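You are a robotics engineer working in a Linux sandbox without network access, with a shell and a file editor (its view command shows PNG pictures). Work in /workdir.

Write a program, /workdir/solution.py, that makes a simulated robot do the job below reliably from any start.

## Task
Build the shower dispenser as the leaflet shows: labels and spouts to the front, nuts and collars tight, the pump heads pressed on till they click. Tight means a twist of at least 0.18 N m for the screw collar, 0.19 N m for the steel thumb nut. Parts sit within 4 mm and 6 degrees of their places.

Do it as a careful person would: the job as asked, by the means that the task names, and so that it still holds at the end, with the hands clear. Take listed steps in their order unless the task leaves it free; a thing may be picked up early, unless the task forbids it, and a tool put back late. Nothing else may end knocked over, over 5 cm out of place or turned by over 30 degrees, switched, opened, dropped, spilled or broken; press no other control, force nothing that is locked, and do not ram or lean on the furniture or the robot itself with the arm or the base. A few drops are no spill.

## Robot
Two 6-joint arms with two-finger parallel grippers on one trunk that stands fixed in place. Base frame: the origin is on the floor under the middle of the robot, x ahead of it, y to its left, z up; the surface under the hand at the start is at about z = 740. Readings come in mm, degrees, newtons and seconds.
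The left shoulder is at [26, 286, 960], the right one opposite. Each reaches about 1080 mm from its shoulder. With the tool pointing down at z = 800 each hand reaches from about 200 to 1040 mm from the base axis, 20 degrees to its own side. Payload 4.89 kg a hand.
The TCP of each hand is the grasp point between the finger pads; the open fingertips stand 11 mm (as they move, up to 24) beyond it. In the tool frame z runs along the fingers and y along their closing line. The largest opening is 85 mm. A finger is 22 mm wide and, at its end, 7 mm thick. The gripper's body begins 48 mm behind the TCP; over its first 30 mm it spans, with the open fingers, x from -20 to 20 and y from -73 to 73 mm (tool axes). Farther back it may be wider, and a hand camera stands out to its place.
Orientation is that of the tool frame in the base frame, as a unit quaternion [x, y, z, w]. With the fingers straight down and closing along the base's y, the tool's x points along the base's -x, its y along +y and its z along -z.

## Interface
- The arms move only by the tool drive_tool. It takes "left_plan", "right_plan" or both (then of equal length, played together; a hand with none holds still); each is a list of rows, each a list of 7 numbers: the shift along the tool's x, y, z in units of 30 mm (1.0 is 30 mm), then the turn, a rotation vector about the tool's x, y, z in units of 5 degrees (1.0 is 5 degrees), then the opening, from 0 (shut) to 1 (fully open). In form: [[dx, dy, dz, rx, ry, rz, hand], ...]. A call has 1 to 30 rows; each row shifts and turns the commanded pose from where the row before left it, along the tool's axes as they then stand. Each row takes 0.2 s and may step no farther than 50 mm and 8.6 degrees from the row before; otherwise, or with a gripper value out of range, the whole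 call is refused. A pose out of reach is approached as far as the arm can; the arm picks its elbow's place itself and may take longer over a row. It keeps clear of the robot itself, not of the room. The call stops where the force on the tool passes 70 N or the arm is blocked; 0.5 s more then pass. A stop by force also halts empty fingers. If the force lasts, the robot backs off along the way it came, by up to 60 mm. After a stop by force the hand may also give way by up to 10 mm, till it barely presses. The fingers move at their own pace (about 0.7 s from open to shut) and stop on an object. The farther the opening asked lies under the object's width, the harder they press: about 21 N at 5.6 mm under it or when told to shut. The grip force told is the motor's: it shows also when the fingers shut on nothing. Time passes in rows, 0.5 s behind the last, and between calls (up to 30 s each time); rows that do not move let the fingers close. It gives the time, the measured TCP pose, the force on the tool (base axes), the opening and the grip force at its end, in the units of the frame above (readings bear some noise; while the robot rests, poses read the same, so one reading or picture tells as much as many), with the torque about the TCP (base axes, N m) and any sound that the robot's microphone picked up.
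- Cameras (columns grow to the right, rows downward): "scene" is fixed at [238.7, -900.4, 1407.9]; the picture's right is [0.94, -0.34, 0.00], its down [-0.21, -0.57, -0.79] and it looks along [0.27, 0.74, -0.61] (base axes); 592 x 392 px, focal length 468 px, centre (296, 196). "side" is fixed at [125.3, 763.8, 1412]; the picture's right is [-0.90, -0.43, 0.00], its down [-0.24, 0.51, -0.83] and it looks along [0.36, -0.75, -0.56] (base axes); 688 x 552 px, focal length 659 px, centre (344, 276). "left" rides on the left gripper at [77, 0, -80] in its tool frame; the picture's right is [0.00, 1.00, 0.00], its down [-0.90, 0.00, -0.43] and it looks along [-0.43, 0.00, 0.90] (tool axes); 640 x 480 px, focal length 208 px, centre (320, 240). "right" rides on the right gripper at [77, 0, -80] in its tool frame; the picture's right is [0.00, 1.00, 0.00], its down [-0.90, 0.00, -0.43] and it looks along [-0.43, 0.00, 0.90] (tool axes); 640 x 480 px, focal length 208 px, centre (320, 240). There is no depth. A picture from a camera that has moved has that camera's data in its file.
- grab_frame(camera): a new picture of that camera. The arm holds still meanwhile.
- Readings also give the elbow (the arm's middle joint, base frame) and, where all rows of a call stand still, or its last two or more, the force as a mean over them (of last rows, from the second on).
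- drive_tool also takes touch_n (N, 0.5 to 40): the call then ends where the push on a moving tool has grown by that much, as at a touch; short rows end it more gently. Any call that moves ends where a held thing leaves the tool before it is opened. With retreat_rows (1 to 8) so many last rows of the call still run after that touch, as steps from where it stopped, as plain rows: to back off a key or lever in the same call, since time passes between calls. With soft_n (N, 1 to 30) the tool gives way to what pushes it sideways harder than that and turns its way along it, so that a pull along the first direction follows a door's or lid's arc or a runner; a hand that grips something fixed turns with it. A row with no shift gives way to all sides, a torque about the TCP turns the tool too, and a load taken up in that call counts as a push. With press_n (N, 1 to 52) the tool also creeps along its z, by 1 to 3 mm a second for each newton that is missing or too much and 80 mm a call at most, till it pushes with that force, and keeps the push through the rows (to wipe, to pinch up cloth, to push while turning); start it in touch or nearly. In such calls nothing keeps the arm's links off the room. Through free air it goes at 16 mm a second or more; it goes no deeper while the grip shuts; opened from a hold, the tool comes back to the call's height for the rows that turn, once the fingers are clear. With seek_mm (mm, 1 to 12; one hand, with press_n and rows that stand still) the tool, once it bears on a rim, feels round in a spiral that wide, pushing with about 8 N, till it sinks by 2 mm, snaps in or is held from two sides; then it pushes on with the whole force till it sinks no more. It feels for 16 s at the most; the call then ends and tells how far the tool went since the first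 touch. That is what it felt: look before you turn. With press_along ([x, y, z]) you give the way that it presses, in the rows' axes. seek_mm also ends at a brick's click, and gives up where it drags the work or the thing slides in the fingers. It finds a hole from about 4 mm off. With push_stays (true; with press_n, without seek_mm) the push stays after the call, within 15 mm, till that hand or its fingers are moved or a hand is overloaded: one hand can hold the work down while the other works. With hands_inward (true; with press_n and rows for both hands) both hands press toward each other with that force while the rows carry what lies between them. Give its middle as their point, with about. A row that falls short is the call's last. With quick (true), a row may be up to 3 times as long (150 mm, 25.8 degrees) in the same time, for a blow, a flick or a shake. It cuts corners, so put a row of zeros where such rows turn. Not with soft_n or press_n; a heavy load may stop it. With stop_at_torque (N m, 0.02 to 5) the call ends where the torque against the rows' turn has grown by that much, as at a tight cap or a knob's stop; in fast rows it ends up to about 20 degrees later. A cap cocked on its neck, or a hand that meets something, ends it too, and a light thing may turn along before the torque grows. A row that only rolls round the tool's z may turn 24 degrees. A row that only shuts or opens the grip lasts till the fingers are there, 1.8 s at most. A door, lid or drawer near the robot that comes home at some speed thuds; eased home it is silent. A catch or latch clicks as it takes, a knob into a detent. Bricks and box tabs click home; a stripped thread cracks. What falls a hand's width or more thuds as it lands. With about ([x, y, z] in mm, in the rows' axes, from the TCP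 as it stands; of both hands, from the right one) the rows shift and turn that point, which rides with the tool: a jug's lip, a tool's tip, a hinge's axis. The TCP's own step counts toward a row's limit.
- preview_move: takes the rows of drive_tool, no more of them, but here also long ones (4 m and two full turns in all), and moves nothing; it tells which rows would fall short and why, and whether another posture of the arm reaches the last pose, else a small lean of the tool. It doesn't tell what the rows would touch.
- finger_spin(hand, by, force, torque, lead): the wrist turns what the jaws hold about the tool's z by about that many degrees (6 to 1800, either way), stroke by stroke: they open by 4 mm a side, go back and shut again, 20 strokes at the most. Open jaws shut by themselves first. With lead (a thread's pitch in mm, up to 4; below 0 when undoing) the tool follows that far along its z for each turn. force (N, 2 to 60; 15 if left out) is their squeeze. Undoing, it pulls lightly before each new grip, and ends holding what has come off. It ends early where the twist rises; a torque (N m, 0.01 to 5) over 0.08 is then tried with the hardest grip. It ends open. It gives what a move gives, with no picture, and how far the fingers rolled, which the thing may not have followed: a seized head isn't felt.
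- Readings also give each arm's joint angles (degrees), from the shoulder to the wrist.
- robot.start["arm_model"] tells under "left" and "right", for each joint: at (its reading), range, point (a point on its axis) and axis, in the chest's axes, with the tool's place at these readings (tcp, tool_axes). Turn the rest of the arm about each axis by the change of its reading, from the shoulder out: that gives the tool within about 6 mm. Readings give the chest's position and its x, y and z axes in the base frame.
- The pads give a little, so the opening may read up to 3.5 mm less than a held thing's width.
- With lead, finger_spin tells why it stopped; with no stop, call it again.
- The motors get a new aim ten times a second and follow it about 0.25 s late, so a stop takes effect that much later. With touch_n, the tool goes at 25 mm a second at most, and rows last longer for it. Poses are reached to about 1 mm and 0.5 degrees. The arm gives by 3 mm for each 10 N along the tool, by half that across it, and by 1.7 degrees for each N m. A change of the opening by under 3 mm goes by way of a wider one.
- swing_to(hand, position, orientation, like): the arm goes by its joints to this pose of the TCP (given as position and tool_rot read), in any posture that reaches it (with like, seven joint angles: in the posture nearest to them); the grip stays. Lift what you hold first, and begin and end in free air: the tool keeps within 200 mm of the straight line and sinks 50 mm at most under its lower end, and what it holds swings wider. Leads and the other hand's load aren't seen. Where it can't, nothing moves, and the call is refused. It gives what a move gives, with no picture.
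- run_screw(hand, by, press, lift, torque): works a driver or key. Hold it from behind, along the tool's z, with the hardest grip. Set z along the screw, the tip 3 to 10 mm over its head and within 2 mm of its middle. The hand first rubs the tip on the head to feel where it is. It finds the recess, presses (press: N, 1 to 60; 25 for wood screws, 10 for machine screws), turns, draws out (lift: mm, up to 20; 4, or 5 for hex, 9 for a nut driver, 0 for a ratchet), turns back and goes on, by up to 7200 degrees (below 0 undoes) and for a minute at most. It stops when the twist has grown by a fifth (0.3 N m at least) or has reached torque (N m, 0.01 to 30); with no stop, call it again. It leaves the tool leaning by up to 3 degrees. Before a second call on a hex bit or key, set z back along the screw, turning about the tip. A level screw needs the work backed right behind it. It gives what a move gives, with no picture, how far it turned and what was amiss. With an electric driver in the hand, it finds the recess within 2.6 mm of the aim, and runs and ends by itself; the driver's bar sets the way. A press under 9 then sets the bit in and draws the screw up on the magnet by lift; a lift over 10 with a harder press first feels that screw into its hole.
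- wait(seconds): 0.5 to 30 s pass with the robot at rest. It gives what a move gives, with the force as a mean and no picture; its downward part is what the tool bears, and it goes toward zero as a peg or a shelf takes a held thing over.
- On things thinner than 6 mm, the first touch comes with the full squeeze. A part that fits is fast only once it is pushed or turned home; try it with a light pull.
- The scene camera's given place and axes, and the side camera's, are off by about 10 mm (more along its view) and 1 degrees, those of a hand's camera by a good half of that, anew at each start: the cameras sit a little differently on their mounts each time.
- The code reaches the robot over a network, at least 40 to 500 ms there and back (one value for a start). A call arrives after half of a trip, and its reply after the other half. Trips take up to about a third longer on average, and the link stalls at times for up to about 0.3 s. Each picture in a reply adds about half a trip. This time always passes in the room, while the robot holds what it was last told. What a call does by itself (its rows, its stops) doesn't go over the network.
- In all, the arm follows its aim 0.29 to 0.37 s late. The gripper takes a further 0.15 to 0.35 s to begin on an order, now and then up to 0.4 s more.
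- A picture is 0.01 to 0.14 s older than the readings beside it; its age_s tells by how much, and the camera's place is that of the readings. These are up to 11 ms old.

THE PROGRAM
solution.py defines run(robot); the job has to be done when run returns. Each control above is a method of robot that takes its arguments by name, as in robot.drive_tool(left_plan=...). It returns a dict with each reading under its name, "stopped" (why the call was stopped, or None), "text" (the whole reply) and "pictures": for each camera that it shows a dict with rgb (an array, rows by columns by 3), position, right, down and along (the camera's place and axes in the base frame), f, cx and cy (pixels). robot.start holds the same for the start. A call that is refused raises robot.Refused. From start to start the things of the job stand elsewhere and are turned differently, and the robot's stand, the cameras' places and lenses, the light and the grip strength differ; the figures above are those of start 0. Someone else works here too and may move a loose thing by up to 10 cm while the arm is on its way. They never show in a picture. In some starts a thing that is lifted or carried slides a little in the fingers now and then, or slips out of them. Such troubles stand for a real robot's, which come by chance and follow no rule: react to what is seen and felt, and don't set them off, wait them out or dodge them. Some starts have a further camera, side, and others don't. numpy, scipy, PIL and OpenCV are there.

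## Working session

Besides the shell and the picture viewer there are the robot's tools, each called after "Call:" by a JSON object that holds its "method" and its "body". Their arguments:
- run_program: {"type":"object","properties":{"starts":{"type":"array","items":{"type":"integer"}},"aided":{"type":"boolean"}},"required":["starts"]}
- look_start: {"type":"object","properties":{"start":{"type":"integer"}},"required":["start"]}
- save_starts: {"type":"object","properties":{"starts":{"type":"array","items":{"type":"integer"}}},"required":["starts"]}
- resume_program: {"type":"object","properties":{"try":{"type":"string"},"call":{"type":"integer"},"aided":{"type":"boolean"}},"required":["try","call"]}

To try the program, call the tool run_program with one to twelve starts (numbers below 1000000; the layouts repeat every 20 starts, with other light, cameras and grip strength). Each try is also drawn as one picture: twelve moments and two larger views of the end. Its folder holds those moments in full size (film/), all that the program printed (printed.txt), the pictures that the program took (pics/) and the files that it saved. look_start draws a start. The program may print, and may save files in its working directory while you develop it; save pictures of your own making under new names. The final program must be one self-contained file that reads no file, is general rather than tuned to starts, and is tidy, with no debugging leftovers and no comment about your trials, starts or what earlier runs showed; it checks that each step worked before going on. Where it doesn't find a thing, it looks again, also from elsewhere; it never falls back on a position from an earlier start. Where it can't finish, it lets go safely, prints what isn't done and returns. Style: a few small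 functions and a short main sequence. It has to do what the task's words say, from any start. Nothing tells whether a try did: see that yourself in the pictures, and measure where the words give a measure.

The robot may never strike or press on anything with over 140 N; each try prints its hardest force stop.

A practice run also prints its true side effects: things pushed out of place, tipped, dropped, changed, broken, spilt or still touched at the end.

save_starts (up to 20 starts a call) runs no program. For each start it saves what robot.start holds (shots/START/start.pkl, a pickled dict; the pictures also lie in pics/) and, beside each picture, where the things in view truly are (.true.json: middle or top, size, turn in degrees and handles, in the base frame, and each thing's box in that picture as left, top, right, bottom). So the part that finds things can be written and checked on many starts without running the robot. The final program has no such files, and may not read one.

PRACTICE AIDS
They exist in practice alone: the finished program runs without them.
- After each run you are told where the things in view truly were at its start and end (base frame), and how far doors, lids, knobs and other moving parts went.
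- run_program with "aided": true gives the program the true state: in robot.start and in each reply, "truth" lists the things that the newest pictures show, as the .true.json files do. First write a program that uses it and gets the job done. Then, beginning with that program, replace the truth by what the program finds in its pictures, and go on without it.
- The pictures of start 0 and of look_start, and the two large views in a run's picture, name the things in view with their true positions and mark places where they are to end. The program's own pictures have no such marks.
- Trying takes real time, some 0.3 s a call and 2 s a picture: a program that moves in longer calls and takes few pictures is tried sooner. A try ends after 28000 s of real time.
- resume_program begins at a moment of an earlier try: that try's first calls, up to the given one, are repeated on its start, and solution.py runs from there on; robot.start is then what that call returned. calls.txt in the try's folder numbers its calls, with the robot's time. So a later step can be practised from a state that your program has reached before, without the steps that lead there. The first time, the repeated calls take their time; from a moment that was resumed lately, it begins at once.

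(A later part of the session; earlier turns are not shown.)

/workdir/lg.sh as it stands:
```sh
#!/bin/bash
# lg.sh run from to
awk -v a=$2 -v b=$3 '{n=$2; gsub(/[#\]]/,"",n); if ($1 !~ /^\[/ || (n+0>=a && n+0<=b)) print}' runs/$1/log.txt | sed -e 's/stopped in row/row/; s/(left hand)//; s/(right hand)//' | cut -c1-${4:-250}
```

```bash
cd /workdir && dmesg 2>/dev/null | tail -3; ./lg.sh 023_start108 205 580 170 | grep -v "touch_n': 8}"
```

```text
[410 #206]     l  {'touch_n': 20} [463.9, 49.4, 784.7] F [-0.1, -0.1, -0.6] w 40.0 
[417 #211] regard bar slid 0.1 sc 0 q 0.69 w 40.0 in hand [0.7, -0.2, 0.4] lean x-0.2 y0.3 turn 0.0 (675.5,11.5,890.3 y-82.9 t0.4) err[-0.5, 0.5, 0.3] Tyaw -83.0 Ttilt 0
[423 #216] regard bar slid 0.1 sc 0 q 0.72 w 40.0 in hand [0.7, -0.2, 0.4] lean x-0.2 y0.3 turn -0.0 (675.2,12.3,866.2 y-82.9 t0.0) err[-0.8, 0.3, 0.2] Tyaw -83.0 Ttilt 0
[425 #217]     l  {'touch_n': 5} [676.1, 10.7, 883.3] F [-0.5, 0.1, -1.3] w 40.0 
[427 #218]     l  {'touch_n': 5} [676.1, 10.7, 876.0] F [0.0, -0.3, -1.1] w 40.0 
[428 #219]     l  {'touch_n': 5} [675.8, 11.3, 869.7] F [0.2, -0.1, -1.1] w 40.0 
[430 #220]     l  {'touch_n': 5} [674.8, 12.0, 862.3] F [-0.3, 0.2, -1.3] w 40.0 
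[431 #221]     l  {'touch_n': 5} [675.4, 10.6, 857.5] F [0.3, 0.0, 0.3] w 40.0 row 2 : TOUCH
[431 #221] offer bar rests 0.4 off 0.6
[437 #225] spot_assembly r8 True sc 0.66 q 0.56 (675.4,11.1,740.0 y-82.9 t0.0) err[-0.6, -0.7, -0.2] Tyaw -83.0 Ttilt 0
[437 #225] confirm bar True sc 0.26 q 0.79 err[0.4, 0.1, 0.0] Tyaw -83.0 Ttilt 0 yaw -82.9
[437 #225] install ==== nut grey (651.9,335.5,740.0 y-83.1 t0.0) -> (-137.0, 101) (658.4,147.0,841.0 y-82.9 t0.0)
[443 #228] spot nut r12 True sc 0.51 q 1.0 (651.4,335.7,740.0 y-80.7 t0.0) err[-0.6, -0.3, 0.0] Tyaw -98.0 Ttilt 0
[443 #228] spot nut r12 True sc 0.79 q 1.0 (565.7,259.9,740.0 y-86.1 t0.0) err[-0.3, -0.1, 0.0] Tyaw -62.0 Ttilt 0
[443 #228] spot head r12 True sc 0.7 q 0.81 (513.3,251.2,740.0 y-80.5 t0.0) err[-0.2, -0.7, -0.4] Tyaw -80.0 Ttilt 0
[443 #228] spot head r12 True sc 0.63 q 0.81 (588.8,415.3,740.0 y-140.1 t0.0) err[-0.7, 0.3, -0.4] Tyaw -140.0 Ttilt 0
[443 #228] grasp left (0.0,0.0,26.1 y90.0 t0.0)
[446 #230] spot nut r12 True sc 0.76 q 0.79 (651.6,335.9,740.0 y-79.9 t0.0) err[-0.4, -0.1, 0.0] Tyaw -98.0 Ttilt 0
[467 #245]     l  {'touch_n': 20} [651.2, 335.3, 775.7] F [0.1, 0.4, -0.1] w 23.4 
[473 #250] spot_assembly r8 True sc 0.68 q 0.6 (675.8,10.5,740.0 y-82.8 t0.0) err[-0.3, -1.2, -0.2] Tyaw -83.0 Ttilt 0
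[476 #252] regard nut slid 0.0 sc 0 q 0.86 w 23.4 in hand [0.1, -0.1, 0.2] lean x0.4 y0.0 turn 89.8 (657.3,145.4,887.7 y-98.1 t0.8) err[0.3, 0.4, -0.3] Tyaw -122.0 Ttilt 
[479 #255] regard nut slid 0.0 sc 0 q 0.76 w 23.4 in hand [0.1, -0.1, 0.0] lean x0.4 y0.0 turn 89.8 (658.7,146.5,861.8 y-97.6 t0.8) err[-0.3, -0.5, -0.2] Tyaw -122.0 Ttil
[481 #256]     l  {'touch_n': 5} [659.1, 146.1, 883.5] F [0.3, -0.1, 0.9] w 23.4 row 2 : TOUCH
[501 #257]     l  {'press_n': 6, 'seek_mm': 3, 'press_along': [-0.008414580201717743, -0.005410230800485979, 0.9999499608693997]} [659.3, 148.1, 873.0] F [4.1, -1.6, -5.1
[502 #258]     l  {'touch_n': 5} [658.8, 148.1, 872.9] F [0.8, 0.0, 1.0] w 23.4 row 2 : TOUCH
[502 #258] offer nut rests 5.8 off 1.7
[580 #267]     l finger_spin {'hand': 'left', 'force': 15, 'by': 1800, 'torque': 0.3, 'lead': 1} [658.9, 148.2, 871.3] F [0.2, 0.6, 1.2] w 35.6 fingers rolled: 1060.0 | s
[643 #268]     l finger_spin {'hand': 'left', 'force': 15, 'by': 1800, 'torque': 0.3, 'lead': 1} [658.9, 148.0, 869.1] F [0.9, -0.2, -0.2] w 35.6 fingers rolled: 900.0 | 
[680 #269]     l finger_spin {'hand': 'left', 'force': 15, 'by': 1460.0, 'torque': 0.3, 'lead': 1} [658.5, 148.1, 868.8] F [0.2, -0.3, 1.0] w 35.6 fingers rolled: 237.0 |
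[684 #273] spot_assembly r8 True sc 0.64 q 0.61 (675.6,10.9,740.0 y-82.8 t0.0) err[-0.4, -0.9, -0.2] Tyaw -83.0 Ttilt 0
[684 #273] confirm nut True sc 0.6 q 0.62 err[-0.5, -1.2, 0.0] Tyaw -164.0 Ttilt 0 yaw -82.8
[684 #273] install ==== nut grey (565.7,259.9,740.0 y-86.1 t0.0) -> (137.0, 101) (692.8,-125.0,841.0 y-82.8 t0.0)
[698 #278] spot nut r12 True sc 0.48 q 0.98 (566.3,259.8,740.0 y-81.0 t0.0) err[0.3, -0.2, 0.0] Tyaw -62.0 Ttilt 0
[698 #278] spot head r12 True sc 0.62 q 0.91 (481.7,340.5,740.0 y-82.4 t0.0) err[0.1, -0.0, -0.4] Tyaw -82.0 Ttilt 0
[698 #278] spot head r12 True sc 0.67 q 0.89 (514.3,252.1,740.0 y-79.6 t0.0) err[0.8, 0.0, -0.4] Tyaw -80.0 Ttilt 0
[698 #278] grasp right (0.0,0.0,26.1 y120.0 t0.0)
[702 #280] spot nut r12 True sc 0.71 q 0.88 (566.0,259.8,740.0 y-80.3 t0.0) err[0.0, -0.2, 0.0] Tyaw -62.0 Ttilt 0
[715 #289]     r  {'touch_n': 20} [566.4, 259.7, 775.3] F [-0.4, 0.4, 0.4] w 24.6 
[723 #294] spot_assembly r8 True sc 0.69 q 0.55 (675.7,12.0,740.0 y-82.9 t0.0) err[-0.4, 0.2, -0.2] Tyaw -83.0 Ttilt 0
[726 #296] regard nut slid 0.0 sc 0 q 0.73 w 24.6 in hand [-0.5, -0.1, -0.5] lean x-0.1 y-0.1 turn 120.2 (692.2,-124.2,887.5 y-113.1 t0.2) err[0.2, -0.2, 0.5] Tyaw -95.0 
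[735 #304] regard nut slid 0.0 sc 0 q 0.80 w 24.6 in hand [-0.5, -0.1, -0.7] lean x-0.1 y-0.1 turn 120.2 (693.1,-123.7,862.3 y-113.0 t0.8) err[0.1, 0.3, 0.3] Tyaw -95.0 T
[737 #305]     r  {'touch_n': 5} [691.9, -124.1, 879.3] F [0.3, -0.7, -0.3] w 24.6 
[739 #306]     r  {'touch_n': 5} [692.1, -124.0, 872.7] F [0.1, -0.5, -3.6] w 23.4 row 2 : TOUCH
[739 #306] offer nut rests 6.4 off 0.1
[814 #314]     r finger_spin {'hand': 'right', 'force': 15, 'by': 1800, 'torque': 0.3, 'lead': 1} [692.6, -123.7, 871.8] F [0.5, 0.9, 0.1] w 35.3 fingers rolled: 1040.0 |
[878 #315]     r finger_spin {'hand': 'right', 'force': 15, 'by': 1800, 'torque': 0.3, 'lead': 1} [692.6, -123.8, 870.5] F [-0.5, -0.5, -1.1] w 35.3 fingers rolled: 900.0
[914 #316]     r finger_spin {'hand': 'right', 'force': 15, 'by': 1479.9999999999998, 'torque': 0.3, 'lead': 1} [691.8, -124.1, 870.8] F [0.4, 0.2, 1.6] w 35.3 fingers ro
[919 #320] spot_assembly r8 True sc 0.63 q 0.61 (675.5,12.4,740.0 y-83.0 t0.0) err[-0.5, 0.6, -0.2] Tyaw -83.0 Ttilt 0
[919 #320] confirm nut True sc 0.6 q 0.58 err[0.2, 0.4, 0.0] Tyaw -133.0 Ttilt 0 yaw -83.0
[919 #320] install ==== pump grey (598.7,-250.2,748.0 y-114.7 t0.0) -> (-78.0, 29) (666.0,89.8,769.0 y-83.0 t0.0)
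[924 #323] spot pump r12 True sc 0.67 q 0.81 (599.2,-250.2,748.0 y-115.1 t0.0) err[0.2, -0.2, -0.3] Tyaw -90.0 Ttilt 0
[924 #323] spot pump r12 True sc 0.68 q 0.78 (599.1,-310.4,748.0 y-90.2 t0.0) err[0.1, -0.4, -0.3] Tyaw -90.0 Ttilt 0
[924 #323] spot pump r12 True sc 0.7 q 0.84 (599.1,-189.7,748.0 y-85.4 t0.0) err[0.1, 0.3, -0.3] Tyaw -90.0 Ttilt 0
[924 #323] spot collar r12 True sc 0.83 q 1.0 (496.6,-192.6,740.0 y-85.3 t0.0) err[-0.4, -0.6, 0.0] Tyaw -97.0 Ttilt 0
[924 #323] spot collar r12 True sc 0.82 q 1.0 (482.1,-255.1,740.0 y-87.5 t0.0) err[0.1, -0.1, 0.0] Tyaw 78.0 Ttilt 0
[924 #323] spot collar r12 True sc 0.77 q 1.0 (423.1,-246.9,740.0 y-86.4 t0.0) err[-0.9, 0.1, 0.0] Tyaw 89.0 Ttilt 0
[924 #323] grasp right (0.0,0.0,121.0 y120.0 t0.0)
[928 #325] spot pump r12 True sc 0.7 q 0.87 (599.0,-250.0,748.0 y-113.0 t0.0) err[0.0, -0.0, -0.3] Tyaw -90.0 Ttilt 0
[955 #344]     r  {'touch_n': 20} [598.8, -250.2, 879.2] F [0.7, 0.2, -0.8] w 12.1 
[966 #350] spot_assembly r8 True sc 0.65 q 0.63 (675.4,10.9,740.0 y-83.0 t0.0) err[-0.6, -0.8, -0.2] Tyaw -83.0 Ttilt 0
[968 #352] regard pump slid 0.0 sc 0 q 0.72 w 12.1 in hand [-0.6, -0.3, -0.1] lean x-0.0 y-0.1 turn 119.9 (666.3,88.1,892.5 y-83.0 t0.0) err[0.3, -0.1, 0.2] Tyaw -60.0 Tt
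[973 #356] regard pump slid 0.0 sc 0 q 0.83 w 12.1 in hand [-0.6, -0.3, -0.1] lean x-0.0 y-0.1 turn 119.9 (665.6,88.5,866.2 y-83.0 t0.0) err[-0.5, -0.7, -0.1] Tyaw -60.0 
[975 #357]     r  {'touch_n': 5} [665.9, 88.7, 975.7] F [0.1, -0.2, -0.8] w 12.1 
[977 #358]     r  {'touch_n': 5} [664.6, 88.8, 965.8] F [-0.4, 0.5, -1.0] w 12.1 
[979 #359]     r  {'touch_n': 5} [666.4, 87.9, 953.7] F [-0.7, 0.0, -1.0] w 12.1 
[980 #360]     r  {'touch_n': 5} [665.0, 89.2, 942.8] F [0.5, 0.4, -0.3] w 12.1 
[982 #361]     r  {'touch_n': 5} [665.9, 88.7, 931.1] F [0.4, 0.4, -0.8] w 12.1 
[983 #363] regard pump slid 0.0 sc 0 q 0.61 w 12.1 in hand [-0.6, -0.3, -0.1] lean x-0.0 y-0.1 turn 119.9 (665.8,88.5,810.8 y-83.0 t0.0) err[-0.3, -0.6, 0.5] Tyaw -60.0 T
[986 #364]     r  {'touch_n': 5} [665.0, 86.5, 923.7] F [0.0, 0.6, 0.6] w 12.1 
[988 #365]     r  {'touch_n': 5} [666.1, 88.9, 913.8] F [0.3, 0.2, 0.6] w 12.1 
[989 #366]     r  {'touch_n': 5} [665.3, 88.1, 904.6] F [1.7, -0.3, -0.2] w 12.1 
[991 #367]     r  {'touch_n': 5} [664.9, 88.6, 898.0] F [-0.1, 0.0, 0.5] w 12.1 
[992 #368]     r  {'touch_n': 5} [665.8, 88.1, 890.3] F [-0.9, 0.0, 2.7] w 12.1 
[992 #368] offer pump rests 0.4 off 0.3
[999 #372] spot_assembly r8 True sc 0.64 q 0.62 (675.5,10.8,740.0 y-83.0 t0.0) err[-0.5, -1.0, -0.2] Tyaw -83.0 Ttilt 0
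[999 #372] confirm pump True sc 0.78 q 0.76 err[0.0, 0.2, -0.3] Tyaw -60.0 Ttilt 0 yaw -83.0
[999 #372] install ==== pump grey (599.1,-310.4,748.0 y-90.2 t0.0) -> (0.0, 29) (675.5,10.8,769.0 y-83.0 t0.0)
[1005 #375] spot pump r12 True sc 0.69 q 0.82 (599.2,-310.5,748.0 y-91.4 t0.0) err[0.2, -0.5, -0.3] Tyaw -90.0 Ttilt 0
[1005 #375] spot pump r12 True sc 0.63 q 0.88 (599.2,-189.9,748.0 y-84.1 t0.0) err[0.2, 0.1, -0.3] Tyaw -90.0 Ttilt 0
[1005 #375] spot collar r12 True sc 0.7 q 0.91 (496.8,-193.0,740.0 y-82.1 t0.0) err[-0.2, -1.0, 0.0] Tyaw -97.0 Ttilt 0
[1005 #375] spot collar r12 True sc 0.78 q 1.0 (482.2,-255.5,740.0 y-88.0 t0.0) err[0.2, -0.5, 0.0] Tyaw 78.0 Ttilt 0
[1005 #375] spot collar r12 True sc 0.71 q 0.96 (423.2,-247.1,740.0 y-85.8 t0.0) err[-0.8, -0.1, 0.0] Tyaw 89.0 Ttilt 0
[1005 #375] grasp right (0.0,0.0,121.0 y90.0 t0.0)
[1009 #377] spot pump r12 True sc 0.7 q 0.89 (598.8,-310.4,748.0 y-88.9 t0.0) err[-0.2, -0.4, -0.3] Tyaw -90.0 Ttilt 0
[1024 #387]     r  {'touch_n': 20} [598.5, -310.9, 878.5] F [0.0, 0.8, 0.2] w 11.9 
[1032 #392] spot_assembly r8 True sc 0.62 q 0.65 (675.2,11.4,740.0 y-83.1 t0.0) err[-0.8, -0.4, -0.2] Tyaw -83.0 Ttilt 0
[1035 #394] regard pump slid 0.7 sc 0 q 0.74 w 11.9 in hand [-0.7, 0.1, 0.7] lean x-0.2 y0.3 turn 90.1 (674.1,13.4,890.8 y-67.8 t0.6) err[0.3, 0.2, -0.6] Tyaw -69.0 Ttilt
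[1038 #397] regard pump slid 0.0 sc 0 q 0.77 w 11.9 in hand [-0.7, 0.1, 0.9] lean x-0.2 y0.3 turn 90.1 (675.0,10.7,865.4 y-68.3 t0.8) err[0.1, -0.1, -0.9] Tyaw -69.0 Ttil
[1041 #398]     r  {'touch_n': 5} [675.2, 11.8, 976.0] F [-0.9, 0.3, -0.2] w 11.9 
[1042 #399]     r  {'touch_n': 5} [674.5, 10.0, 965.7] F [0.4, -0.1, -0.4] w 11.9 
[1044 #400]     r  {'touch_n': 5} [674.8, 10.2, 955.5] F [-0.2, 0.3, -0.1] w 11.9 
[1046 #401]     r  {'touch_n': 5} [674.2, 12.1, 943.6] F [0.5, 0.6, 0.0] w 11.9 
[1048 #402]     r  {'touch_n': 5} [674.8, 11.5, 933.5] F [0.4, -0.4, -1.0] w 11.9 
[1056 #410] regard pump slid 0.0 sc 0 q 0.59 w 11.9 in hand [-0.7, 0.1, 1.0] lean x-0.2 y0.3 turn 90.1 (675.4,11.5,811.3 y-67.8 t0.3) err[0.4, -0.3, -1.0] Tyaw -69.0 Ttil
[1059 #411]     r  {'touch_n': 5} [674.0, 10.5, 924.5] F [0.2, -0.2, -0.6] w 11.9 
[1061 #412]     r  {'touch_n': 5} [674.1, 10.9, 914.5] F [-0.2, 0.7, 0.3] w 11.9 
[1062 #413]     r  {'touch_n': 5} [674.9, 11.5, 907.0] F [0.5, 0.0, -0.7] w 11.9 
[1064 #414]     r  {'touch_n': 5} [675.5, 10.6, 898.0] F [0.2, 0.1, 1.1] w 11.9 
[1066 #415]     r  {'touch_n': 5} [675.2, 11.5, 890.4] F [0.6, 0.6, 2.5] w 11.9 
[1066 #415] offer pump rests -0.6 off 0.4
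[1071 #419] spot_assembly r8 True sc 0.6 q 0.62 (675.4,11.1,740.0 y-83.0 t0.0) err[-0.6, -0.7, -0.2] Tyaw -83.0 Ttilt 0
[1071 #419] confirm pump True sc 0.67 q 0.74 err[0.4, -0.9, -0.3] Tyaw -69.0 Ttilt 0 yaw -83.0
[1071 #419] install ==== pump grey (599.2,-189.9,748.0 y-84.1 t0.0) -> (78.0, 29) (684.9,-66.3,769.0 y-83.0 t0.0)
[1077 #422] spot pump r12 True sc 0.71 q 0.86 (599.1,-190.1,748.0 y-84.2 t0.0) err[0.1, -0.1, -0.3] Tyaw -90.0 Ttilt 0
[1077 #422] spot collar r12 True sc 0.81 q 0.98 (496.8,-192.7,740.0 y-80.4 t0.0) err[-0.2, -0.7, 0.0] Tyaw -97.0 Ttilt 0
[1077 #422] spot collar r12 True sc 0.76 q 0.94 (482.3,-255.2,740.0 y-86.0 t0.0) err[0.3, -0.2, 0.0] Tyaw 78.0 Ttilt 0
[1077 #422] spot collar r12 True sc 0.69 q 0.98 (423.3,-247.2,740.0 y-84.2 t0.0) err[-0.7, -0.2, 0.0] Tyaw 89.0 Ttilt 0
[1077 #422] grasp right (0.0,0.0,121.0 y90.0 t0.0)
[1080 #424] spot pump r12 True sc 0.72 q 0.91 (599.2,-190.3,748.0 y-84.4 t0.0) err[0.2, -0.3, -0.3] Tyaw -90.0 Ttilt 0
[1097 #436]     r  {'touch_n': 20} [599.2, -190.1, 878.2] F [0.1, -0.1, 0.1] w 12.0 
[1105 #441] spot_assembly r8 True sc 0.6 q 0.67 (675.1,11.3,740.0 y-83.0 t0.0) err[-0.9, -0.5, -0.2] Tyaw -83.0 Ttilt 0
[1108 #443] regard pump slid 0.0 sc 0 q 0.79 w 12.0 in hand [-0.2, -0.6, -1.2] lean x0.1 y0.0 turn 90.3 (683.4,-67.1,890.0 y-68.0 t0.0) err[0.4, -0.2, -0.3] Tyaw -74.0 Tt
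[1110 #445] regard pump slid 0.0 sc 0 q 0.75 w 12.0 in hand [-0.2, -0.6, -1.1] lean x0.1 y0.0 turn 90.3 (684.6,-66.0,866.5 y-68.0 t0.0) err[0.5, -0.2, 0.2] Tyaw -74.0 Tti
[1112 #446]     r  {'touch_n': 5} [684.5, -64.9, 976.1] F [0.0, -0.2, 0.4] w 12.0 
[1114 #447]     r  {'touch_n': 5} [683.3, -65.5, 964.6] F [-0.5, 0.5, -0.5] w 12.0 
[1116 #448]     r  {'touch_n': 5} [683.9, -66.4, 953.1] F [0.1, 0.9, -0.3] w 12.0 
[1118 #449]     r  {'touch_n': 5} [685.2, -65.2, 942.4] F [0.3, -0.1, -0.4] w 12.0 
[1119 #450]     r  {'touch_n': 5} [683.2, -65.7, 931.5] F [0.6, -0.5, 0.3] w 12.0 
[1128 #458] regard pump slid 0.0 sc 0 q 0.59 w 12.0 in hand [-0.2, -0.6, -0.8] lean x0.1 y0.0 turn 90.3 (684.3,-67.1,809.8 y-68.0 t0.0) err[0.3, -0.8, -0.5] Tyaw -74.0 Tt
[1131 #459]     r  {'touch_n': 5} [684.8, -65.9, 921.9] F [0.4, -1.2, -0.1] w 12.0 
[1132 #460]     r  {'touch_n': 5} [683.9, -65.4, 912.1] F [1.0, 0.8, -0.3] w 12.0 
[1134 #461]     r  {'touch_n': 5} [684.5, -66.0, 903.7] F [-1.1, 0.2, -0.3] w 12.0 
[1135 #462]     r  {'touch_n': 5} [683.7, -65.4, 895.8] F [-0.6, 0.7, -0.1] w 12.0 
[1137 #463]     r  {'touch_n': 5} [684.1, -65.4, 889.3] F [1.1, -0.4, 2.6] w 12.0 
[1137 #463] offer pump rests 0.1 off 0.3
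[1143 #467] spot_assembly r8 True sc 0.58 q 0.63 (675.5,11.5,740.0 y-83.1 t0.0) err[-0.5, -0.2, -0.2] Tyaw -83.0 Ttilt 0
[1143 #467] confirm pump True sc 0.74 q 0.81 err[0.9, -0.9, -0.3] Tyaw -74.0 Ttilt 0 yaw -83.1
[1143 #467] install ==== collar grey (496.8,-192.7,740.0 y-80.4 t0.0) -> (-78.0, 108) (666.2,89.0,848.0 y-83.1 t0.0)
[1149 #470] spot collar r12 True sc 0.4 q 0.91 (496.9,-192.6,740.0 y-80.4 t0.0) err[-0.1, -0.6, 0.0] Tyaw -97.0 Ttilt 0
[1149 #470] spot collar r12 True sc 0.45 q 0.89 (482.6,-255.3,740.0 y-86.6 t0.0) err[0.6, -0.3, 0.0] Tyaw 78.0 Ttilt 0
[1149 #470] spot collar r12 True sc 0.52 q 0.89 (423.7,-247.3,740.0 y-83.8 t0.0) err[-0.3, -0.3, 0.0] Tyaw 89.0 Ttilt 0
[1149 #470] grasp right (0.0,0.0,25.9 y105.0 t0.0)
[1152 #472] spot collar r12 True sc 0.68 q 0.81 (496.7,-192.4,740.0 y-80.4 t0.0) err[-0.3, -0.4, 0.0] Tyaw -97.0 Ttilt 0
[1166 #481]     r  {'touch_n': 20} [496.3, -193.2, 775.1] F [0.7, 0.2, -1.3] w 32.9 
[1172 #485] spot_assembly r8 True sc 0.61 q 0.59 (675.3,10.4,740.0 y-83.1 t0.0) err[-0.7, -1.4, -0.2] Tyaw -83.0 Ttilt 0
[1175 #487] regard collar slid 0.0 sc 0 q 0.70 w 32.9 in hand [-0.6, -0.2, 0.0] lean x0.2 y0.1 turn 104.9 (665.4,87.4,921.3 y-68.1 t0.0) err[0.4, 0.4, -0.7] Tyaw -84.0 Tt
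[1178 #490] regard collar slid 0.0 sc 0 q 0.78 w 32.9 in hand [-0.6, -0.2, 0.0] lean x0.2 y0.1 turn 104.9 (666.3,87.8,895.5 y-68.1 t0.0) err[0.3, -0.2, -0.5] Tyaw -84.0 T
[1181 #491]     r  {'touch_n': 5} [665.0, 88.5, 912.8] F [0.5, -0.2, 0.1] w 32.9 
[1182 #492]     r  {'touch_n': 5} [666.1, 87.0, 902.2] F [-0.3, -0.4, 1.0] w 32.9 
[1184 #493]     r  {'touch_n': 5} [665.7, 87.4, 894.0] F [-0.2, 0.2, -1.0] w 32.9 
[1193 #501] regard collar slid 0.0 sc 0 q 0.75 w 32.9 in hand [-0.6, -0.2, -0.3] lean x0.2 y0.1 turn 104.9 (665.5,86.9,868.3 y-68.1 t0.4) err[0.5, -0.1, 0.3] Tyaw -84.0 T
[1195 #502]     r  {'touch_n': 5} [664.9, 86.9, 889.8] F [0.5, 0.2, -0.6] w 32.9 row 2 : TOUCH
[1202 #503]     r  {'press_n': 6, 'seek_mm': 3, 'press_along': [0.0006317106765101583, -0.0018971311139498108, 0.9999980009155806]} [666.2, 89.9, 879.4] F [-0.3, -0.3, 2.
[1203 #504]     r  {'touch_n': 5} [666.3, 90.0, 879.4] F [0.5, 0.0, 0.5] w 32.9 row 2 : TOUCH
[1203 #504] offer collar rests 5.9 off 2.6
[1279 #513]     r finger_spin {'hand': 'right', 'force': 15, 'by': 1140.0, 'torque': 0.3, 'lead': 3} [666.8, 88.8, 874.2] F [-1.4, 0.6, 0.2] w 49.1 fingers rolled: 764.0 
[1285 #517] spot_assembly r8 True sc 0.57 q 0.58 (675.5,10.7,740.0 y-83.1 t0.0) err[-0.6, -1.1, -0.2] Tyaw -83.0 Ttilt 0
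[1285 #517] confirm collar True sc 0.43 q 0.73 err[0.1, -0.9, 0.0] Tyaw -93.0 Ttilt 0 yaw -83.1
[1285 #517] install ==== collar grey (482.6,-255.3,740.0 y-86.6 t0.0) -> (0.0, 108) (675.5,10.7,848.0 y-83.1 t0.0)
[1301 #522] spot collar r12 True sc 0.45 q 0.89 (482.1,-255.2,740.0 y-86.4 t0.0) err[0.1, -0.2, 0.0] Tyaw 78.0 Ttilt 0
[1301 #522] spot collar r12 True sc 0.58 q 0.92 (423.4,-247.1,740.0 y-81.9 t0.0) err[-0.6, -0.1, 0.0] Tyaw 89.0 Ttilt 0
[1301 #522] grasp left (0.0,0.0,25.9 y30.0 t0.0)
[1305 #524] spot collar r12 True sc 0.51 q 0.92 (482.2,-254.9,740.0 y-84.2 t0.0) err[0.2, 0.1, 0.0] Tyaw 78.0 Ttilt 0
[1319 #533]     l  {'touch_n': 20} [482.8, -253.6, 775.4] F [1.1, 0.1, -0.3] w 31.8 
[1327 #538] spot_assembly r8 True sc 0.61 q 0.57 (674.7,11.2,740.0 y-83.3 t0.0) err[-1.3, -0.5, -0.2] Tyaw -83.0 Ttilt 0
[1330 #540] regard collar slid 0.0 sc 0 q 0.77 w 31.8 in hand [-0.4, -0.5, 0.2] lean x0.0 y-0.6 turn 29.8 (675.6,11.8,922.0 y-53.1 t0.7) err[0.5, -0.2, -1.0] Tyaw 110.0 T
[1336 #545] regard collar slid 0.0 sc 0 q 0.77 w 31.8 in hand [-0.4, -0.5, 0.1] lean x0.0 y-0.6 turn 29.8 (674.5,11.0,896.0 y-53.1 t0.5) err[-0.5, 0.1, -1.0] Tyaw 110.0 T
[1338 #546]     l  {'touch_n': 5} [674.1, 12.1, 911.9] F [0.1, 0.3, -1.1] w 31.8 
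[1340 #547]     l  {'touch_n': 5} [674.3, 12.1, 903.6] F [-0.4, 0.1, 0.1] w 31.8 
[1341 #548]     l  {'touch_n': 5} [675.2, 11.3, 893.7] F [-0.9, 0.4, 0.0] w 31.8 
[1343 #550] regard collar slid 0.0 sc 0 q 0.69 w 31.8 in hand [-0.4, -0.5, 0.1] lean x0.0 y-0.6 turn 29.8 (675.1,10.9,868.1 y-53.6 t0.7) err[0.1, -0.1, 0.1] Tyaw 109.0 Tt
[1345 #551]     l  {'touch_n': 5} [674.3, 12.1, 886.6] F [0.4, 0.1, 0.7] w 31.8 
[1346 #552]     l  {'touch_n': 5} [674.4, 12.0, 886.4] F [-0.3, 0.6, 0.5] w 31.8 row 2 : TOUCH
[1351 #553]     l  {'press_n': 6, 'seek_mm': 3, 'press_along': [-0.0007465561843573462, 0.006282680597044798, 0.9999799850888911]} [675.3, 10.9, 879.7] F [-0.2, -0.1, 0.1
[1353 #554]     l  {'touch_n': 5} [675.3, 10.9, 879.7] F [-0.1, 0.6, 1.0] w 31.8 row 2 : TOUCH
[1353 #554] offer collar rests 5.7 off 1.2
[1428 #563]     l finger_spin {'hand': 'left', 'force': 15, 'by': 1140.0, 'torque': 0.3, 'lead': 3} [676.0, 11.4, 873.9] F [0.0, -0.2, -1.0] w 48.5 fingers rolled: 739.0 
[1433 #567] spot_assembly r8 True sc 0.56 q 0.59 (675.2,11.3,740.0 y-83.1 t0.0) err[-0.8, -0.5, -0.2] Tyaw -83.0 Ttilt 0
[1433 #567] confirm collar True sc 0.45 q 0.68 err[-0.8, -0.7, 0.0] Tyaw 101.0 Ttilt 0 yaw -83.1
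[1433 #567] install ==== collar grey (423.4,-247.1,740.0 y-81.9 t0.0) -> (78.0, 108) (684.6,-66.1,848.0 y-83.1 t0.0)
[1445 #572] spot collar r12 True sc 0.43 q 0.96 (423.2,-247.2,740.0 y-81.4 t0.0) err[-0.8, -0.2, 0.0] Tyaw 89.0 Ttilt 0
[1445 #572] grasp right (0.0,0.0,25.9 y90.0 t0.0)
```

```bash
cd /workdir && for s in 100 101 102 103 104 110; do echo "=== $s"; grep -B4 -A7 "PRINT" runs/023_start$s/log.txt | cut -c1-190 | head -44; done
```

```text
=== 100
[238 #117]     l  {'touch_n': 8} [715.8, 253.3, 837.3] F [-1.1, -0.1, 0.5] w 72.6 
[239 #118]     l  {'touch_n': 8} [713.6, 253.1, 826.1] F [-0.7, 0.1, -0.5] w 72.6 
[245 #123]     l  {'touch_n': 20} [715.5, 252.0, 833.4] F [-0.3, 0.6, -0.1] w 49.8 
[248 #124]     l  {} [713.7, 251.9, 858.8] F [-0.4, -0.4, 0.1] w 23.7 stopped in row 3 (left hand): the held thing left the tool; the commanded pose is now the measured one
[248 #124] PRINT Trouble: the bottle has left the fingers.
[248 #124] recover 
[252 #126] find bottle
[256 #128] spot bottle r140 True sc 0.66 q 0.68 (713.2,252.3,740.0 y126.3 t0.0) err[-0.8, 0.3, -0.7] Tyaw 126.0 Ttilt 0
[262 #131] spot_assembly r8 True sc 0.75 q 0.77 (571.8,-75.3,740.0 y-99.8 t0.0) err[-0.2, 0.4, -0.2] Tyaw -100.0 Ttilt 0
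[267 #135] spot bottle r12 True sc 0.7 q 0.73 (713.1,252.6,740.0 y126.6 t0.0) err[-0.9, 0.6, -0.7] Tyaw 126.0 Ttilt 0
[267 #135] spot nut r12 True sc 0.6 q 0.95 (556.4,233.8,740.0 y-88.4 t0.0) err[-0.6, -0.2, 0.0] Tyaw 7.0 Ttilt 0
[270 #137] spot bottle r12 True sc 0.65 q 0.79 (713.2,252.3,740.0 y126.4 t0.0) err[-0.8, 0.3, -0.7] Tyaw 126.0 Ttilt 0
--
[301 #151]     l  {'touch_n': 8} [713.2, 250.9, 838.5] F [0.2, 0.4, 0.4] w 72.0 
[303 #152]     l  {'touch_n': 8} [714.9, 251.8, 824.4] F [0.3, 0.4, 1.1] w 72.0 
[308 #156]     l  {'touch_n': 20} [712.8, 253.0, 835.0] F [0.1, -0.1, -1.0] w 49.7 
[312 #158]     l  {} [712.2, 250.5, 968.6] F [-0.1, -0.8, -0.5] w 0.0 stopped in row 3 (left hand): the held thing left the tool; the commanded pose is now the measured one
[312 #158] PRINT Trouble: the bottle has left the fingers.
[312 #158] recover 
[312 #158] find bottle
[317 #160] spot bottle r140 True sc 0.67 q 0.69 (709.9,252.0,740.0 y129.5 t0.0) err[-0.1, 0.0, 0.3] Tyaw 129.0 Ttilt 0
[323 #163] spot_assembly r8 True sc 0.77 q 0.77 (571.9,-75.0,740.0 y-99.8 t0.0) err[-0.2, 0.7, -0.2] Tyaw -100.0 Ttilt 0
[329 #166] spot bottle r12 True sc 0.71 q 0.75 (710.0,251.9,740.0 y129.1 t0.0) err[0.0, -0.1, 0.3] Tyaw 129.0 Ttilt 0
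[329 #166] spot nut r12 True sc 0.63 q 1.0 (556.5,233.8,740.0 y-88.0 t0.0) err[-0.5, -0.2, 0.0] Tyaw 7.0 Ttilt 0
[332 #168] spot bottle r12 True sc 0.66 q 0.69 (710.2,252.0,740.0 y129.0 t0.0) err[0.2, -0.0, 0.3] Tyaw 129.0 Ttilt 0
=== 101
[318 #186]     l  {'touch_n': 8} [515.2, 50.1, 785.5] F [0.4, -0.3, 0.4] w 54.6 
[320 #187]     l  {'touch_n': 8} [514.5, 49.4, 776.0] F [-0.2, 0.3, -0.4] w 54.6 
[325 #191]     l  {'touch_n': 20} [513.9, 51.0, 786.2] F [0.1, -0.1, -1.2] w 40.0 
[328 #193]     l  {} [513.0, 52.2, 890.1] F [0.7, 0.4, -0.6] w 30.1 heard: thud
[328 #193] PRINT Trouble: the bar has left the fingers.
[328 #193] recover 
[331 #195] find bar
[334 #197] spot bar r140 True sc 0.55 q 0.85 (512.7,51.9,752.0 y-90.5 t0.0) err[0.7, -0.1, -0.0] Tyaw -90.0 Ttilt 0
[339 #200] spot_assembly r8 True sc 0.82 q 0.64 (624.3,47.6,740.0 y104.2 t0.0) err[-0.6, 0.1, -0.2] Tyaw 104.0 Ttilt 0
[342 #203] spot bar r12 True sc 0.63 q 0.77 (512.5,51.7,752.0 y-90.5 t0.0) err[0.5, -0.3, -0.0] Tyaw -90.0 Ttilt 0
[342 #203] spot collar r12 True sc 0.37 q 0.72 (459.3,-118.9,740.0 y-104.4 t0.0) err[0.3, -0.9, 0.0] Tyaw -81.0 Ttilt 0
[342 #203] grasp left (0.0,0.0,23.6 y-0.0 t0.0)
=== 102
[1264 #559]     r  {'touch_n': 8} [501.9, -262.5, 775.4] F [-0.4, -0.4, -0.5] w 52.0 
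[1266 #560]     r  {'touch_n': 8} [501.0, -262.0, 768.2] F [0.3, -0.3, -0.4] w 52.0 
[1271 #565]     r  {'touch_n': 20} [501.1, -261.9, 776.0] F [-0.5, -0.4, -0.2] w 32.2 
[1276 #567]     r  {} [611.6, -132.2, 978.0] F [0.3, 0.5, 0.2] w 0.0 stopped in row 6 (right hand): the held thing left the tool; the commanded pose is now the measured one
[1276 #567] PRINT Trouble: the collar has left the fingers.
[1276 #567] recover 
[1276 #567] find collar
[1277 #569] spot collar r140 False sc 0.41 q None (612.2,-132.2,740.0 y-71.9 t0.0) err[-1.8, -71.2, -108.0] Tyaw -87.0 Ttilt 0
[1280 #571] spot collar r140 False sc 0.28 q None (612.2,-132.2,740.0 y-71.9 t0.0) err[-1.8, -71.2, -108.0] Tyaw -87.0 Ttilt 0
[1283 #574] spot collar r140 False sc 0.2 q None (612.2,-132.2,740.0 y-71.9 t0.0) err[-1.8, -71.2, -108.0] Tyaw -87.0 Ttilt 0
[1319 #599] spot collar r(650, 375) False sc 0.25 q None (675.0,0.0,740.0 y-90.0 t0.0) err[46.0, -16.0, -108.0] Tyaw 41.0 Ttilt 0
[1360 #627] spot collar r(650, 375) False sc 0.17 q None (675.0,0.0,740.0 y-90.0 t0.0) err[46.0, -16.0, -108.0] Tyaw 41.0 Ttilt 0
[1407 #655] spot collar r(650, 375) False sc 0.23 q None (675.0,0.0,740.0 y-90.0 t0.0) err[46.0, -16.0, -108.0] Tyaw 41.0 Ttilt 0
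[1407 #655] PRINT Trouble: a collar is not to be found.
[1407 #655] recover 
[1407 #655] find collar
[1420 #660] spot collar r140 False sc 0.39 q 0.0 (675.0,0.0,740.0 y-90.0 t0.0) err[46.0, -16.0, -108.0] Tyaw 41.0 Ttilt 0
[1422 #662] spot collar r140 False sc 0.26 q None (675.0,0.0,740.0 y-90.0 t0.0) err[46.0, -16.0, -108.0] Tyaw 41.0 Ttilt 0
[1426 #665] spot collar r140 False sc 0.19 q None (675.0,0.0,740.0 y-90.0 t0.0) err[46.0, -16.0, -108.0] Tyaw 41.0 Ttilt 0
[1462 #690] spot collar r(650, 375) False sc 0.26 q None (675.0,0.0,740.0 y-90.0 t0.0) err[46.0, -16.0, -108.0] Tyaw 41.0 Ttilt 0
=== 103
[567 #269] spot head r12 True sc 0.62 q 0.86 (520.4,179.2,740.0 y-86.0 t0.0) err[-1.2, -0.6, -0.4] Tyaw -86.0 Ttilt 0
[567 #269] spot head r12 True sc 0.59 q 0.96 (607.4,235.5,740.0 y41.0 t0.0) err[0.1, -0.3, -0.4] Tyaw 41.0 Ttilt 0
[567 #269] grasp right (0.0,0.0,26.1 y45.0 t0.0)
[574 #272] spot nut r12 False sc 0.0 q None (616.6,168.5,740.0 y-87.9 t0.0) err[-57.4, 9.5, 0.0] Tyaw -85.0 Ttilt 0
[574 #272] PRINT Trouble: the nut has moved.
[574 #272] recover 
[578 #274] find nut
[590 #280] spot nut r140 True sc 0.61 q 1.0 (673.3,159.4,740.0 y-87.7 t0.0) err[-0.7, 0.4, 0.0] Tyaw -85.0 Ttilt 0
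[601 #285] spot nut r12 True sc 0.54 q 1.0 (673.7,159.1,740.0 y-84.4 t0.0) err[-0.3, 0.1, 0.0] Tyaw -85.0 Ttilt 0
[601 #285] spot head r12 True sc 0.68 q 0.8 (520.6,179.5,740.0 y-86.1 t0.0) err[-1.1, -0.3, -0.4] Tyaw -86.0 Ttilt 0
[601 #285] spot head r12 True sc 0.62 q 0.81 (607.4,236.1,740.0 y40.7 t0.0) err[0.1, 0.2, -0.4] Tyaw 41.0 Ttilt 0
[601 #285] grasp right (0.0,0.0,26.1 y90.0 t0.0)
=== 104
[1082 #487] spot collar r12 True sc 0.47 q 0.7 (512.1,-360.5,740.0 y-86.4 t0.0) err[0.1, 0.5, 0.0] Tyaw -97.0 Ttilt 0
[1082 #487] spot collar r12 True sc 0.47 q 0.72 (477.1,-291.1,740.0 y-84.2 t0.0) err[0.1, -0.1, 0.0] Tyaw 86.0 Ttilt 0
[1082 #487] grasp right (0.0,0.0,25.9 y75.0 t0.0)
[1086 #489] spot collar r12 False sc 0.57 q 0.49 (429.7,-406.4,740.0 y-90.9 t0.0) err[-0.3, -0.4, 0.0] Tyaw -8.0 Ttilt 0
[1086 #489] PRINT Trouble: the collar has moved.
[1086 #489] recover 
[1090 #491] find collar
[1092 #493] spot collar r140 True sc 0.59 q 0.74 (429.5,-406.1,740.0 y-85.8 t0.0) err[-0.5, -0.1, 0.0] Tyaw -8.0 Ttilt 0
[1095 #495] spot collar r12 True sc 0.38 q 0.81 (429.1,-406.4,740.0 y-85.8 t0.0) err[-0.9, -0.4, 0.0] Tyaw -8.0 Ttilt 0
[1095 #495] spot collar r12 True sc 0.47 q 0.72 (512.3,-360.5,740.0 y-85.9 t0.0) err[0.3, 0.5, 0.0] Tyaw -97.0 Ttilt 0
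[1095 #495] spot collar r12 True sc 0.47 q 0.55 (477.3,-291.2,740.0 y-84.0 t0.0) err[0.3, -0.2, 0.0] Tyaw 86.0 Ttilt 0
[1095 #495] grasp right (0.0,0.0,25.9 y75.0 t0.0)
=== 110
[1282 #594] install ==== collar grey (569.4,-83.2,740.0 y-91.2 t0.0) -> (78.0, 108) (685.6,-138.5,848.0 y-88.5 t0.0)
[1286 #596] spot collar r12 True sc 0.26 q 0.85 (569.0,-83.4,740.0 y-99.2 t0.0) err[-0.0, 0.6, 0.0] Tyaw -114.0 Ttilt 0
[1286 #596] grasp left (0.0,0.0,25.9 y60.0 t0.0)
[1288 #598] spot collar r12 False sc 0.21 q None (569.0,-83.4,740.0 y-99.2 t0.0) err[-0.0, 0.6, 0.0] Tyaw -114.0 Ttilt 0
[1288 #598] PRINT Trouble: the collar has moved.
[1288 #598] recover 
[1292 #600] find collar
[1303 #605] spot collar r140 True sc 0.47 q 0.87 (569.3,-83.9,740.0 y-97.0 t0.0) err[0.3, 0.1, 0.0] Tyaw -114.0 Ttilt 0
[1315 #611] spot collar r12 True sc 0.27 q 0.83 (569.2,-83.4,740.0 y-97.8 t0.0) err[0.2, 0.6, 0.0] Tyaw -114.0 Ttilt 0
[1315 #611] grasp left (0.0,0.0,25.9 y45.0 t0.0)
[1318 #613] spot collar r12 False sc 0.0 q None (569.2,-83.4,740.0 y-97.8 t0.0) err[1.2, -42.4, 0.0] Tyaw -114.0 Ttilt 1
[1318 #613] PRINT Trouble: the collar has moved.
[1318 #613] recover 
[1322 #615] find collar
[1333 #622] spot collar r140 True sc 0.52 q 0.7 (564.7,12.1,740.0 y-97.4 t0.0) err[-0.3, 0.1, 0.0] Tyaw -118.0 Ttilt 0
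[1336 #624] spot collar r12 True sc 0.34 q 0.83 (565.0,12.5,740.0 y-97.1 t0.0) err[0.0, 0.5, 0.0] Tyaw -118.0 Ttilt 0
[1336 #624] grasp right (0.0,0.0,25.9 y120.0 t0.0)
[1339 #626] spot collar r12 True sc 0.73 q 0.89 (565.9,12.6,740.0 y-96.7 t0.0) err[0.9, 0.6, 0.0] Tyaw -118.0 Ttilt 0
[1342 #629]     r  {'touch_n': 8} [565.1, 13.0, 783.7] F [-0.8, -0.5, 0.1] w 52.3 
```

```bash
cd /workdir && cat mont.py; ls runs/023_start102 runs/023_start102/pics | head -12; ls runs/023_start102/pics/*.png | sort -V | tail -40 | xargs -n1 basename | tr '\n' ' '; cat runs/023_start102/pics/$(ls runs/023_start102/pics | grep json | tail -1) | head -c 600
```

```text
import sys,cv2,numpy as np
def mont(files,out,cols=3,scale=1.0,labels=None):
    ims=[cv2.imread(f) if isinstance(f,str) else f for f in files]
    ims=[cv2.resize(i,None,fx=scale,fy=scale,interpolation=cv2.INTER_AREA if scale<1 else cv2.INTER_CUBIC) for i in ims]
    h=max(i.shape[0] for i in ims);w=max(i.shape[1] for i in ims)
    rows=(len(ims)+cols-1)//cols
    M=np.zeros((rows*h,cols*w,3),np.uint8)
    for k,i in enumerate(ims):
        r,c=divmod(k,cols);M[r*h:r*h+i.shape[0],c*w:c*w+i.shape[1]]=i
        lab=labels[k] if labels else (files[k][-28:] if isinstance(files[k],str) else str(k))
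        cv2.putText(M,lab,(c*w+3,r*h+14),0,0.45,(0,255,255),1)
    cv2.imwrite(out,M)
if __name__=='__main__':
    mont(sys.argv[4:],sys.argv[1],int(sys.argv[2]),float(sys.argv[3]))
runs/023_start102:
log.txt
pics
printed.txt
solution.py

runs/023_start102/pics:
000_left.json
000_left.png
000_right.json
000_right.png
000_scene.json
611_right.png 616_right.png 618_right.png 621_right.png 624_right.png 627_right.png 630_right.png 633_right.png 637_left.png 641_left.png 644_left.png 647_left.png 652_right.png 655_right.png 658_right.png 661_right.png 666_left.png 669_left.png 672_left.png 675_left.png 680_right.png 683_right.png 687_right.png 690_right.png 695_left.png 698_left.png 701_left.png 704_left.png 709_right.png 711_right.png 714_right.png 717_right.png 720_right.png 723_right.png 726_right.png 730_left.png 734_left.png 737_left.png 740_left.png 745_right.png {"position": [477.2, -430.1, 1139.9], "right": [-0.7643, 0.6448, 0.0005], "down": [0.581, 0.6884, 0.4341], "along": [0.2796, 0.3321, -0.9009], "f": 208.3, "cx": 320.0, "cy": 240.0, "age_s": 0.026}
```

```bash
cd /workdir && d=runs/023_start102/pics; python mont.py v/a.png 2 1 $d/611_right.png $d/616_right.png $d/618_right.png $d/621_right.png
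```

```text
(no output)
```

View /workdir/v/a.png

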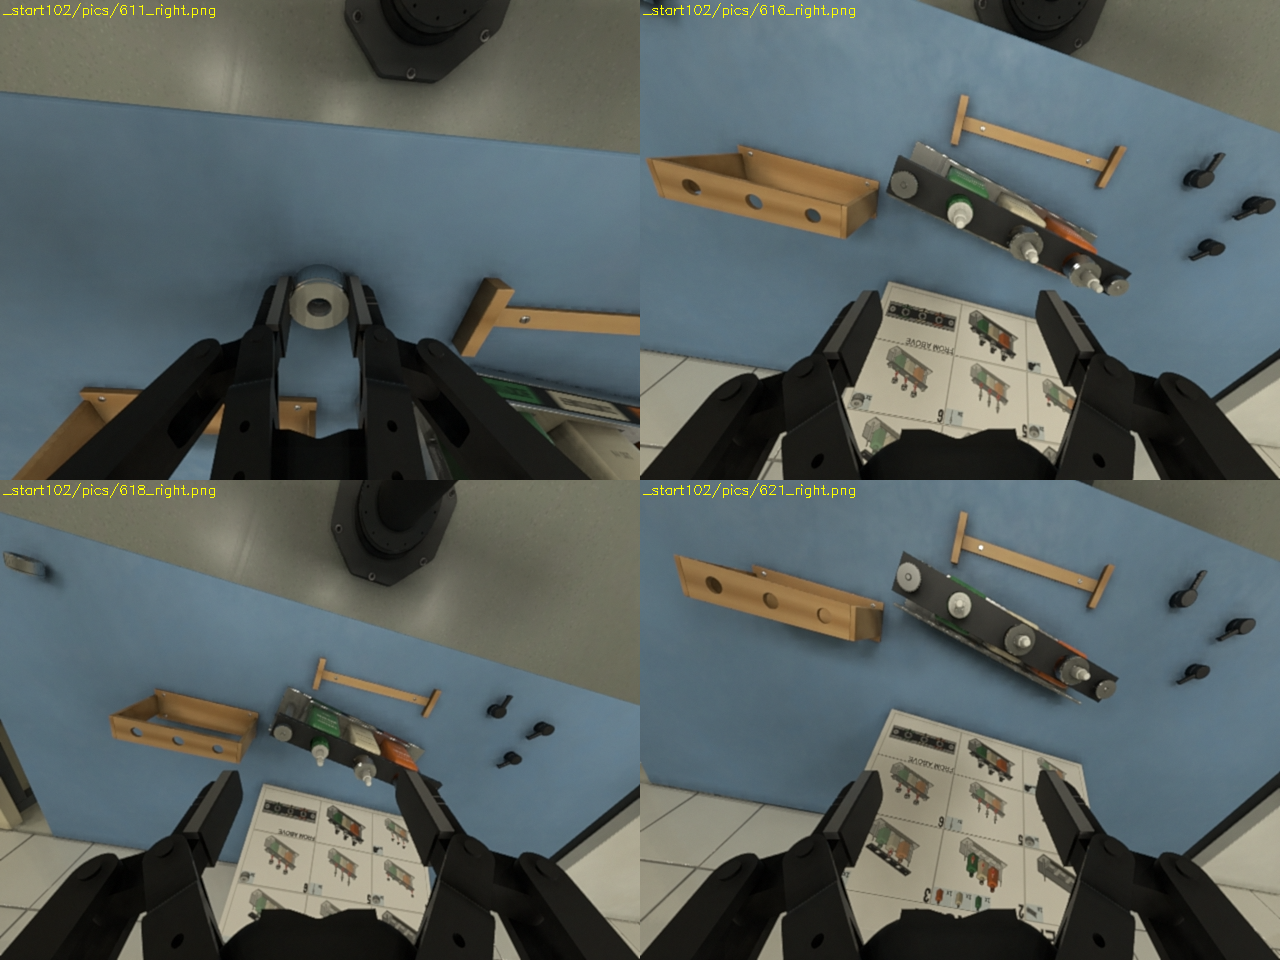

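```bash
cd /workdir && d=runs/023_start102/pics; python mont.py v/a.png 3 0.66 $d/624_right.png $d/627_right.png $d/630_right.png $d/652_right.png $d/655_right.png $d/680_right.png; cat runs/023_start110/log.txt | grep -n "#598\]" ; ls runs/023_start110/pics | grep png | sort -V | tail -30 | tr '\n' ' '
```

```text
282:[1288 #598] spot collar r12 False sc 0.21 q None (569.0,-83.4,740.0 y-99.2 t0.0) err[-0.0, 0.6, 0.0] Tyaw -114.0 Ttilt 0
283:[1288 #598] PRINT Trouble: the collar has moved.
284:[1288 #598] recover 
536_right.png 541_left.png 543_left.png 550_left.png 557_left.png 559_left.png 567_left.png 575_left.png 586_left.png 589_left.png 591_left.png 603_left.png 610_left.png 612_left.png 616_left.png 623_left.png 642_left.png 644_left.png 646_left.png 653_right.png 659_left.png 661_left.png 670_right.png 672_right.png 674_right.png 689_right.png 694_right.png 696_right.png 700_right.png 712_right.png 
```

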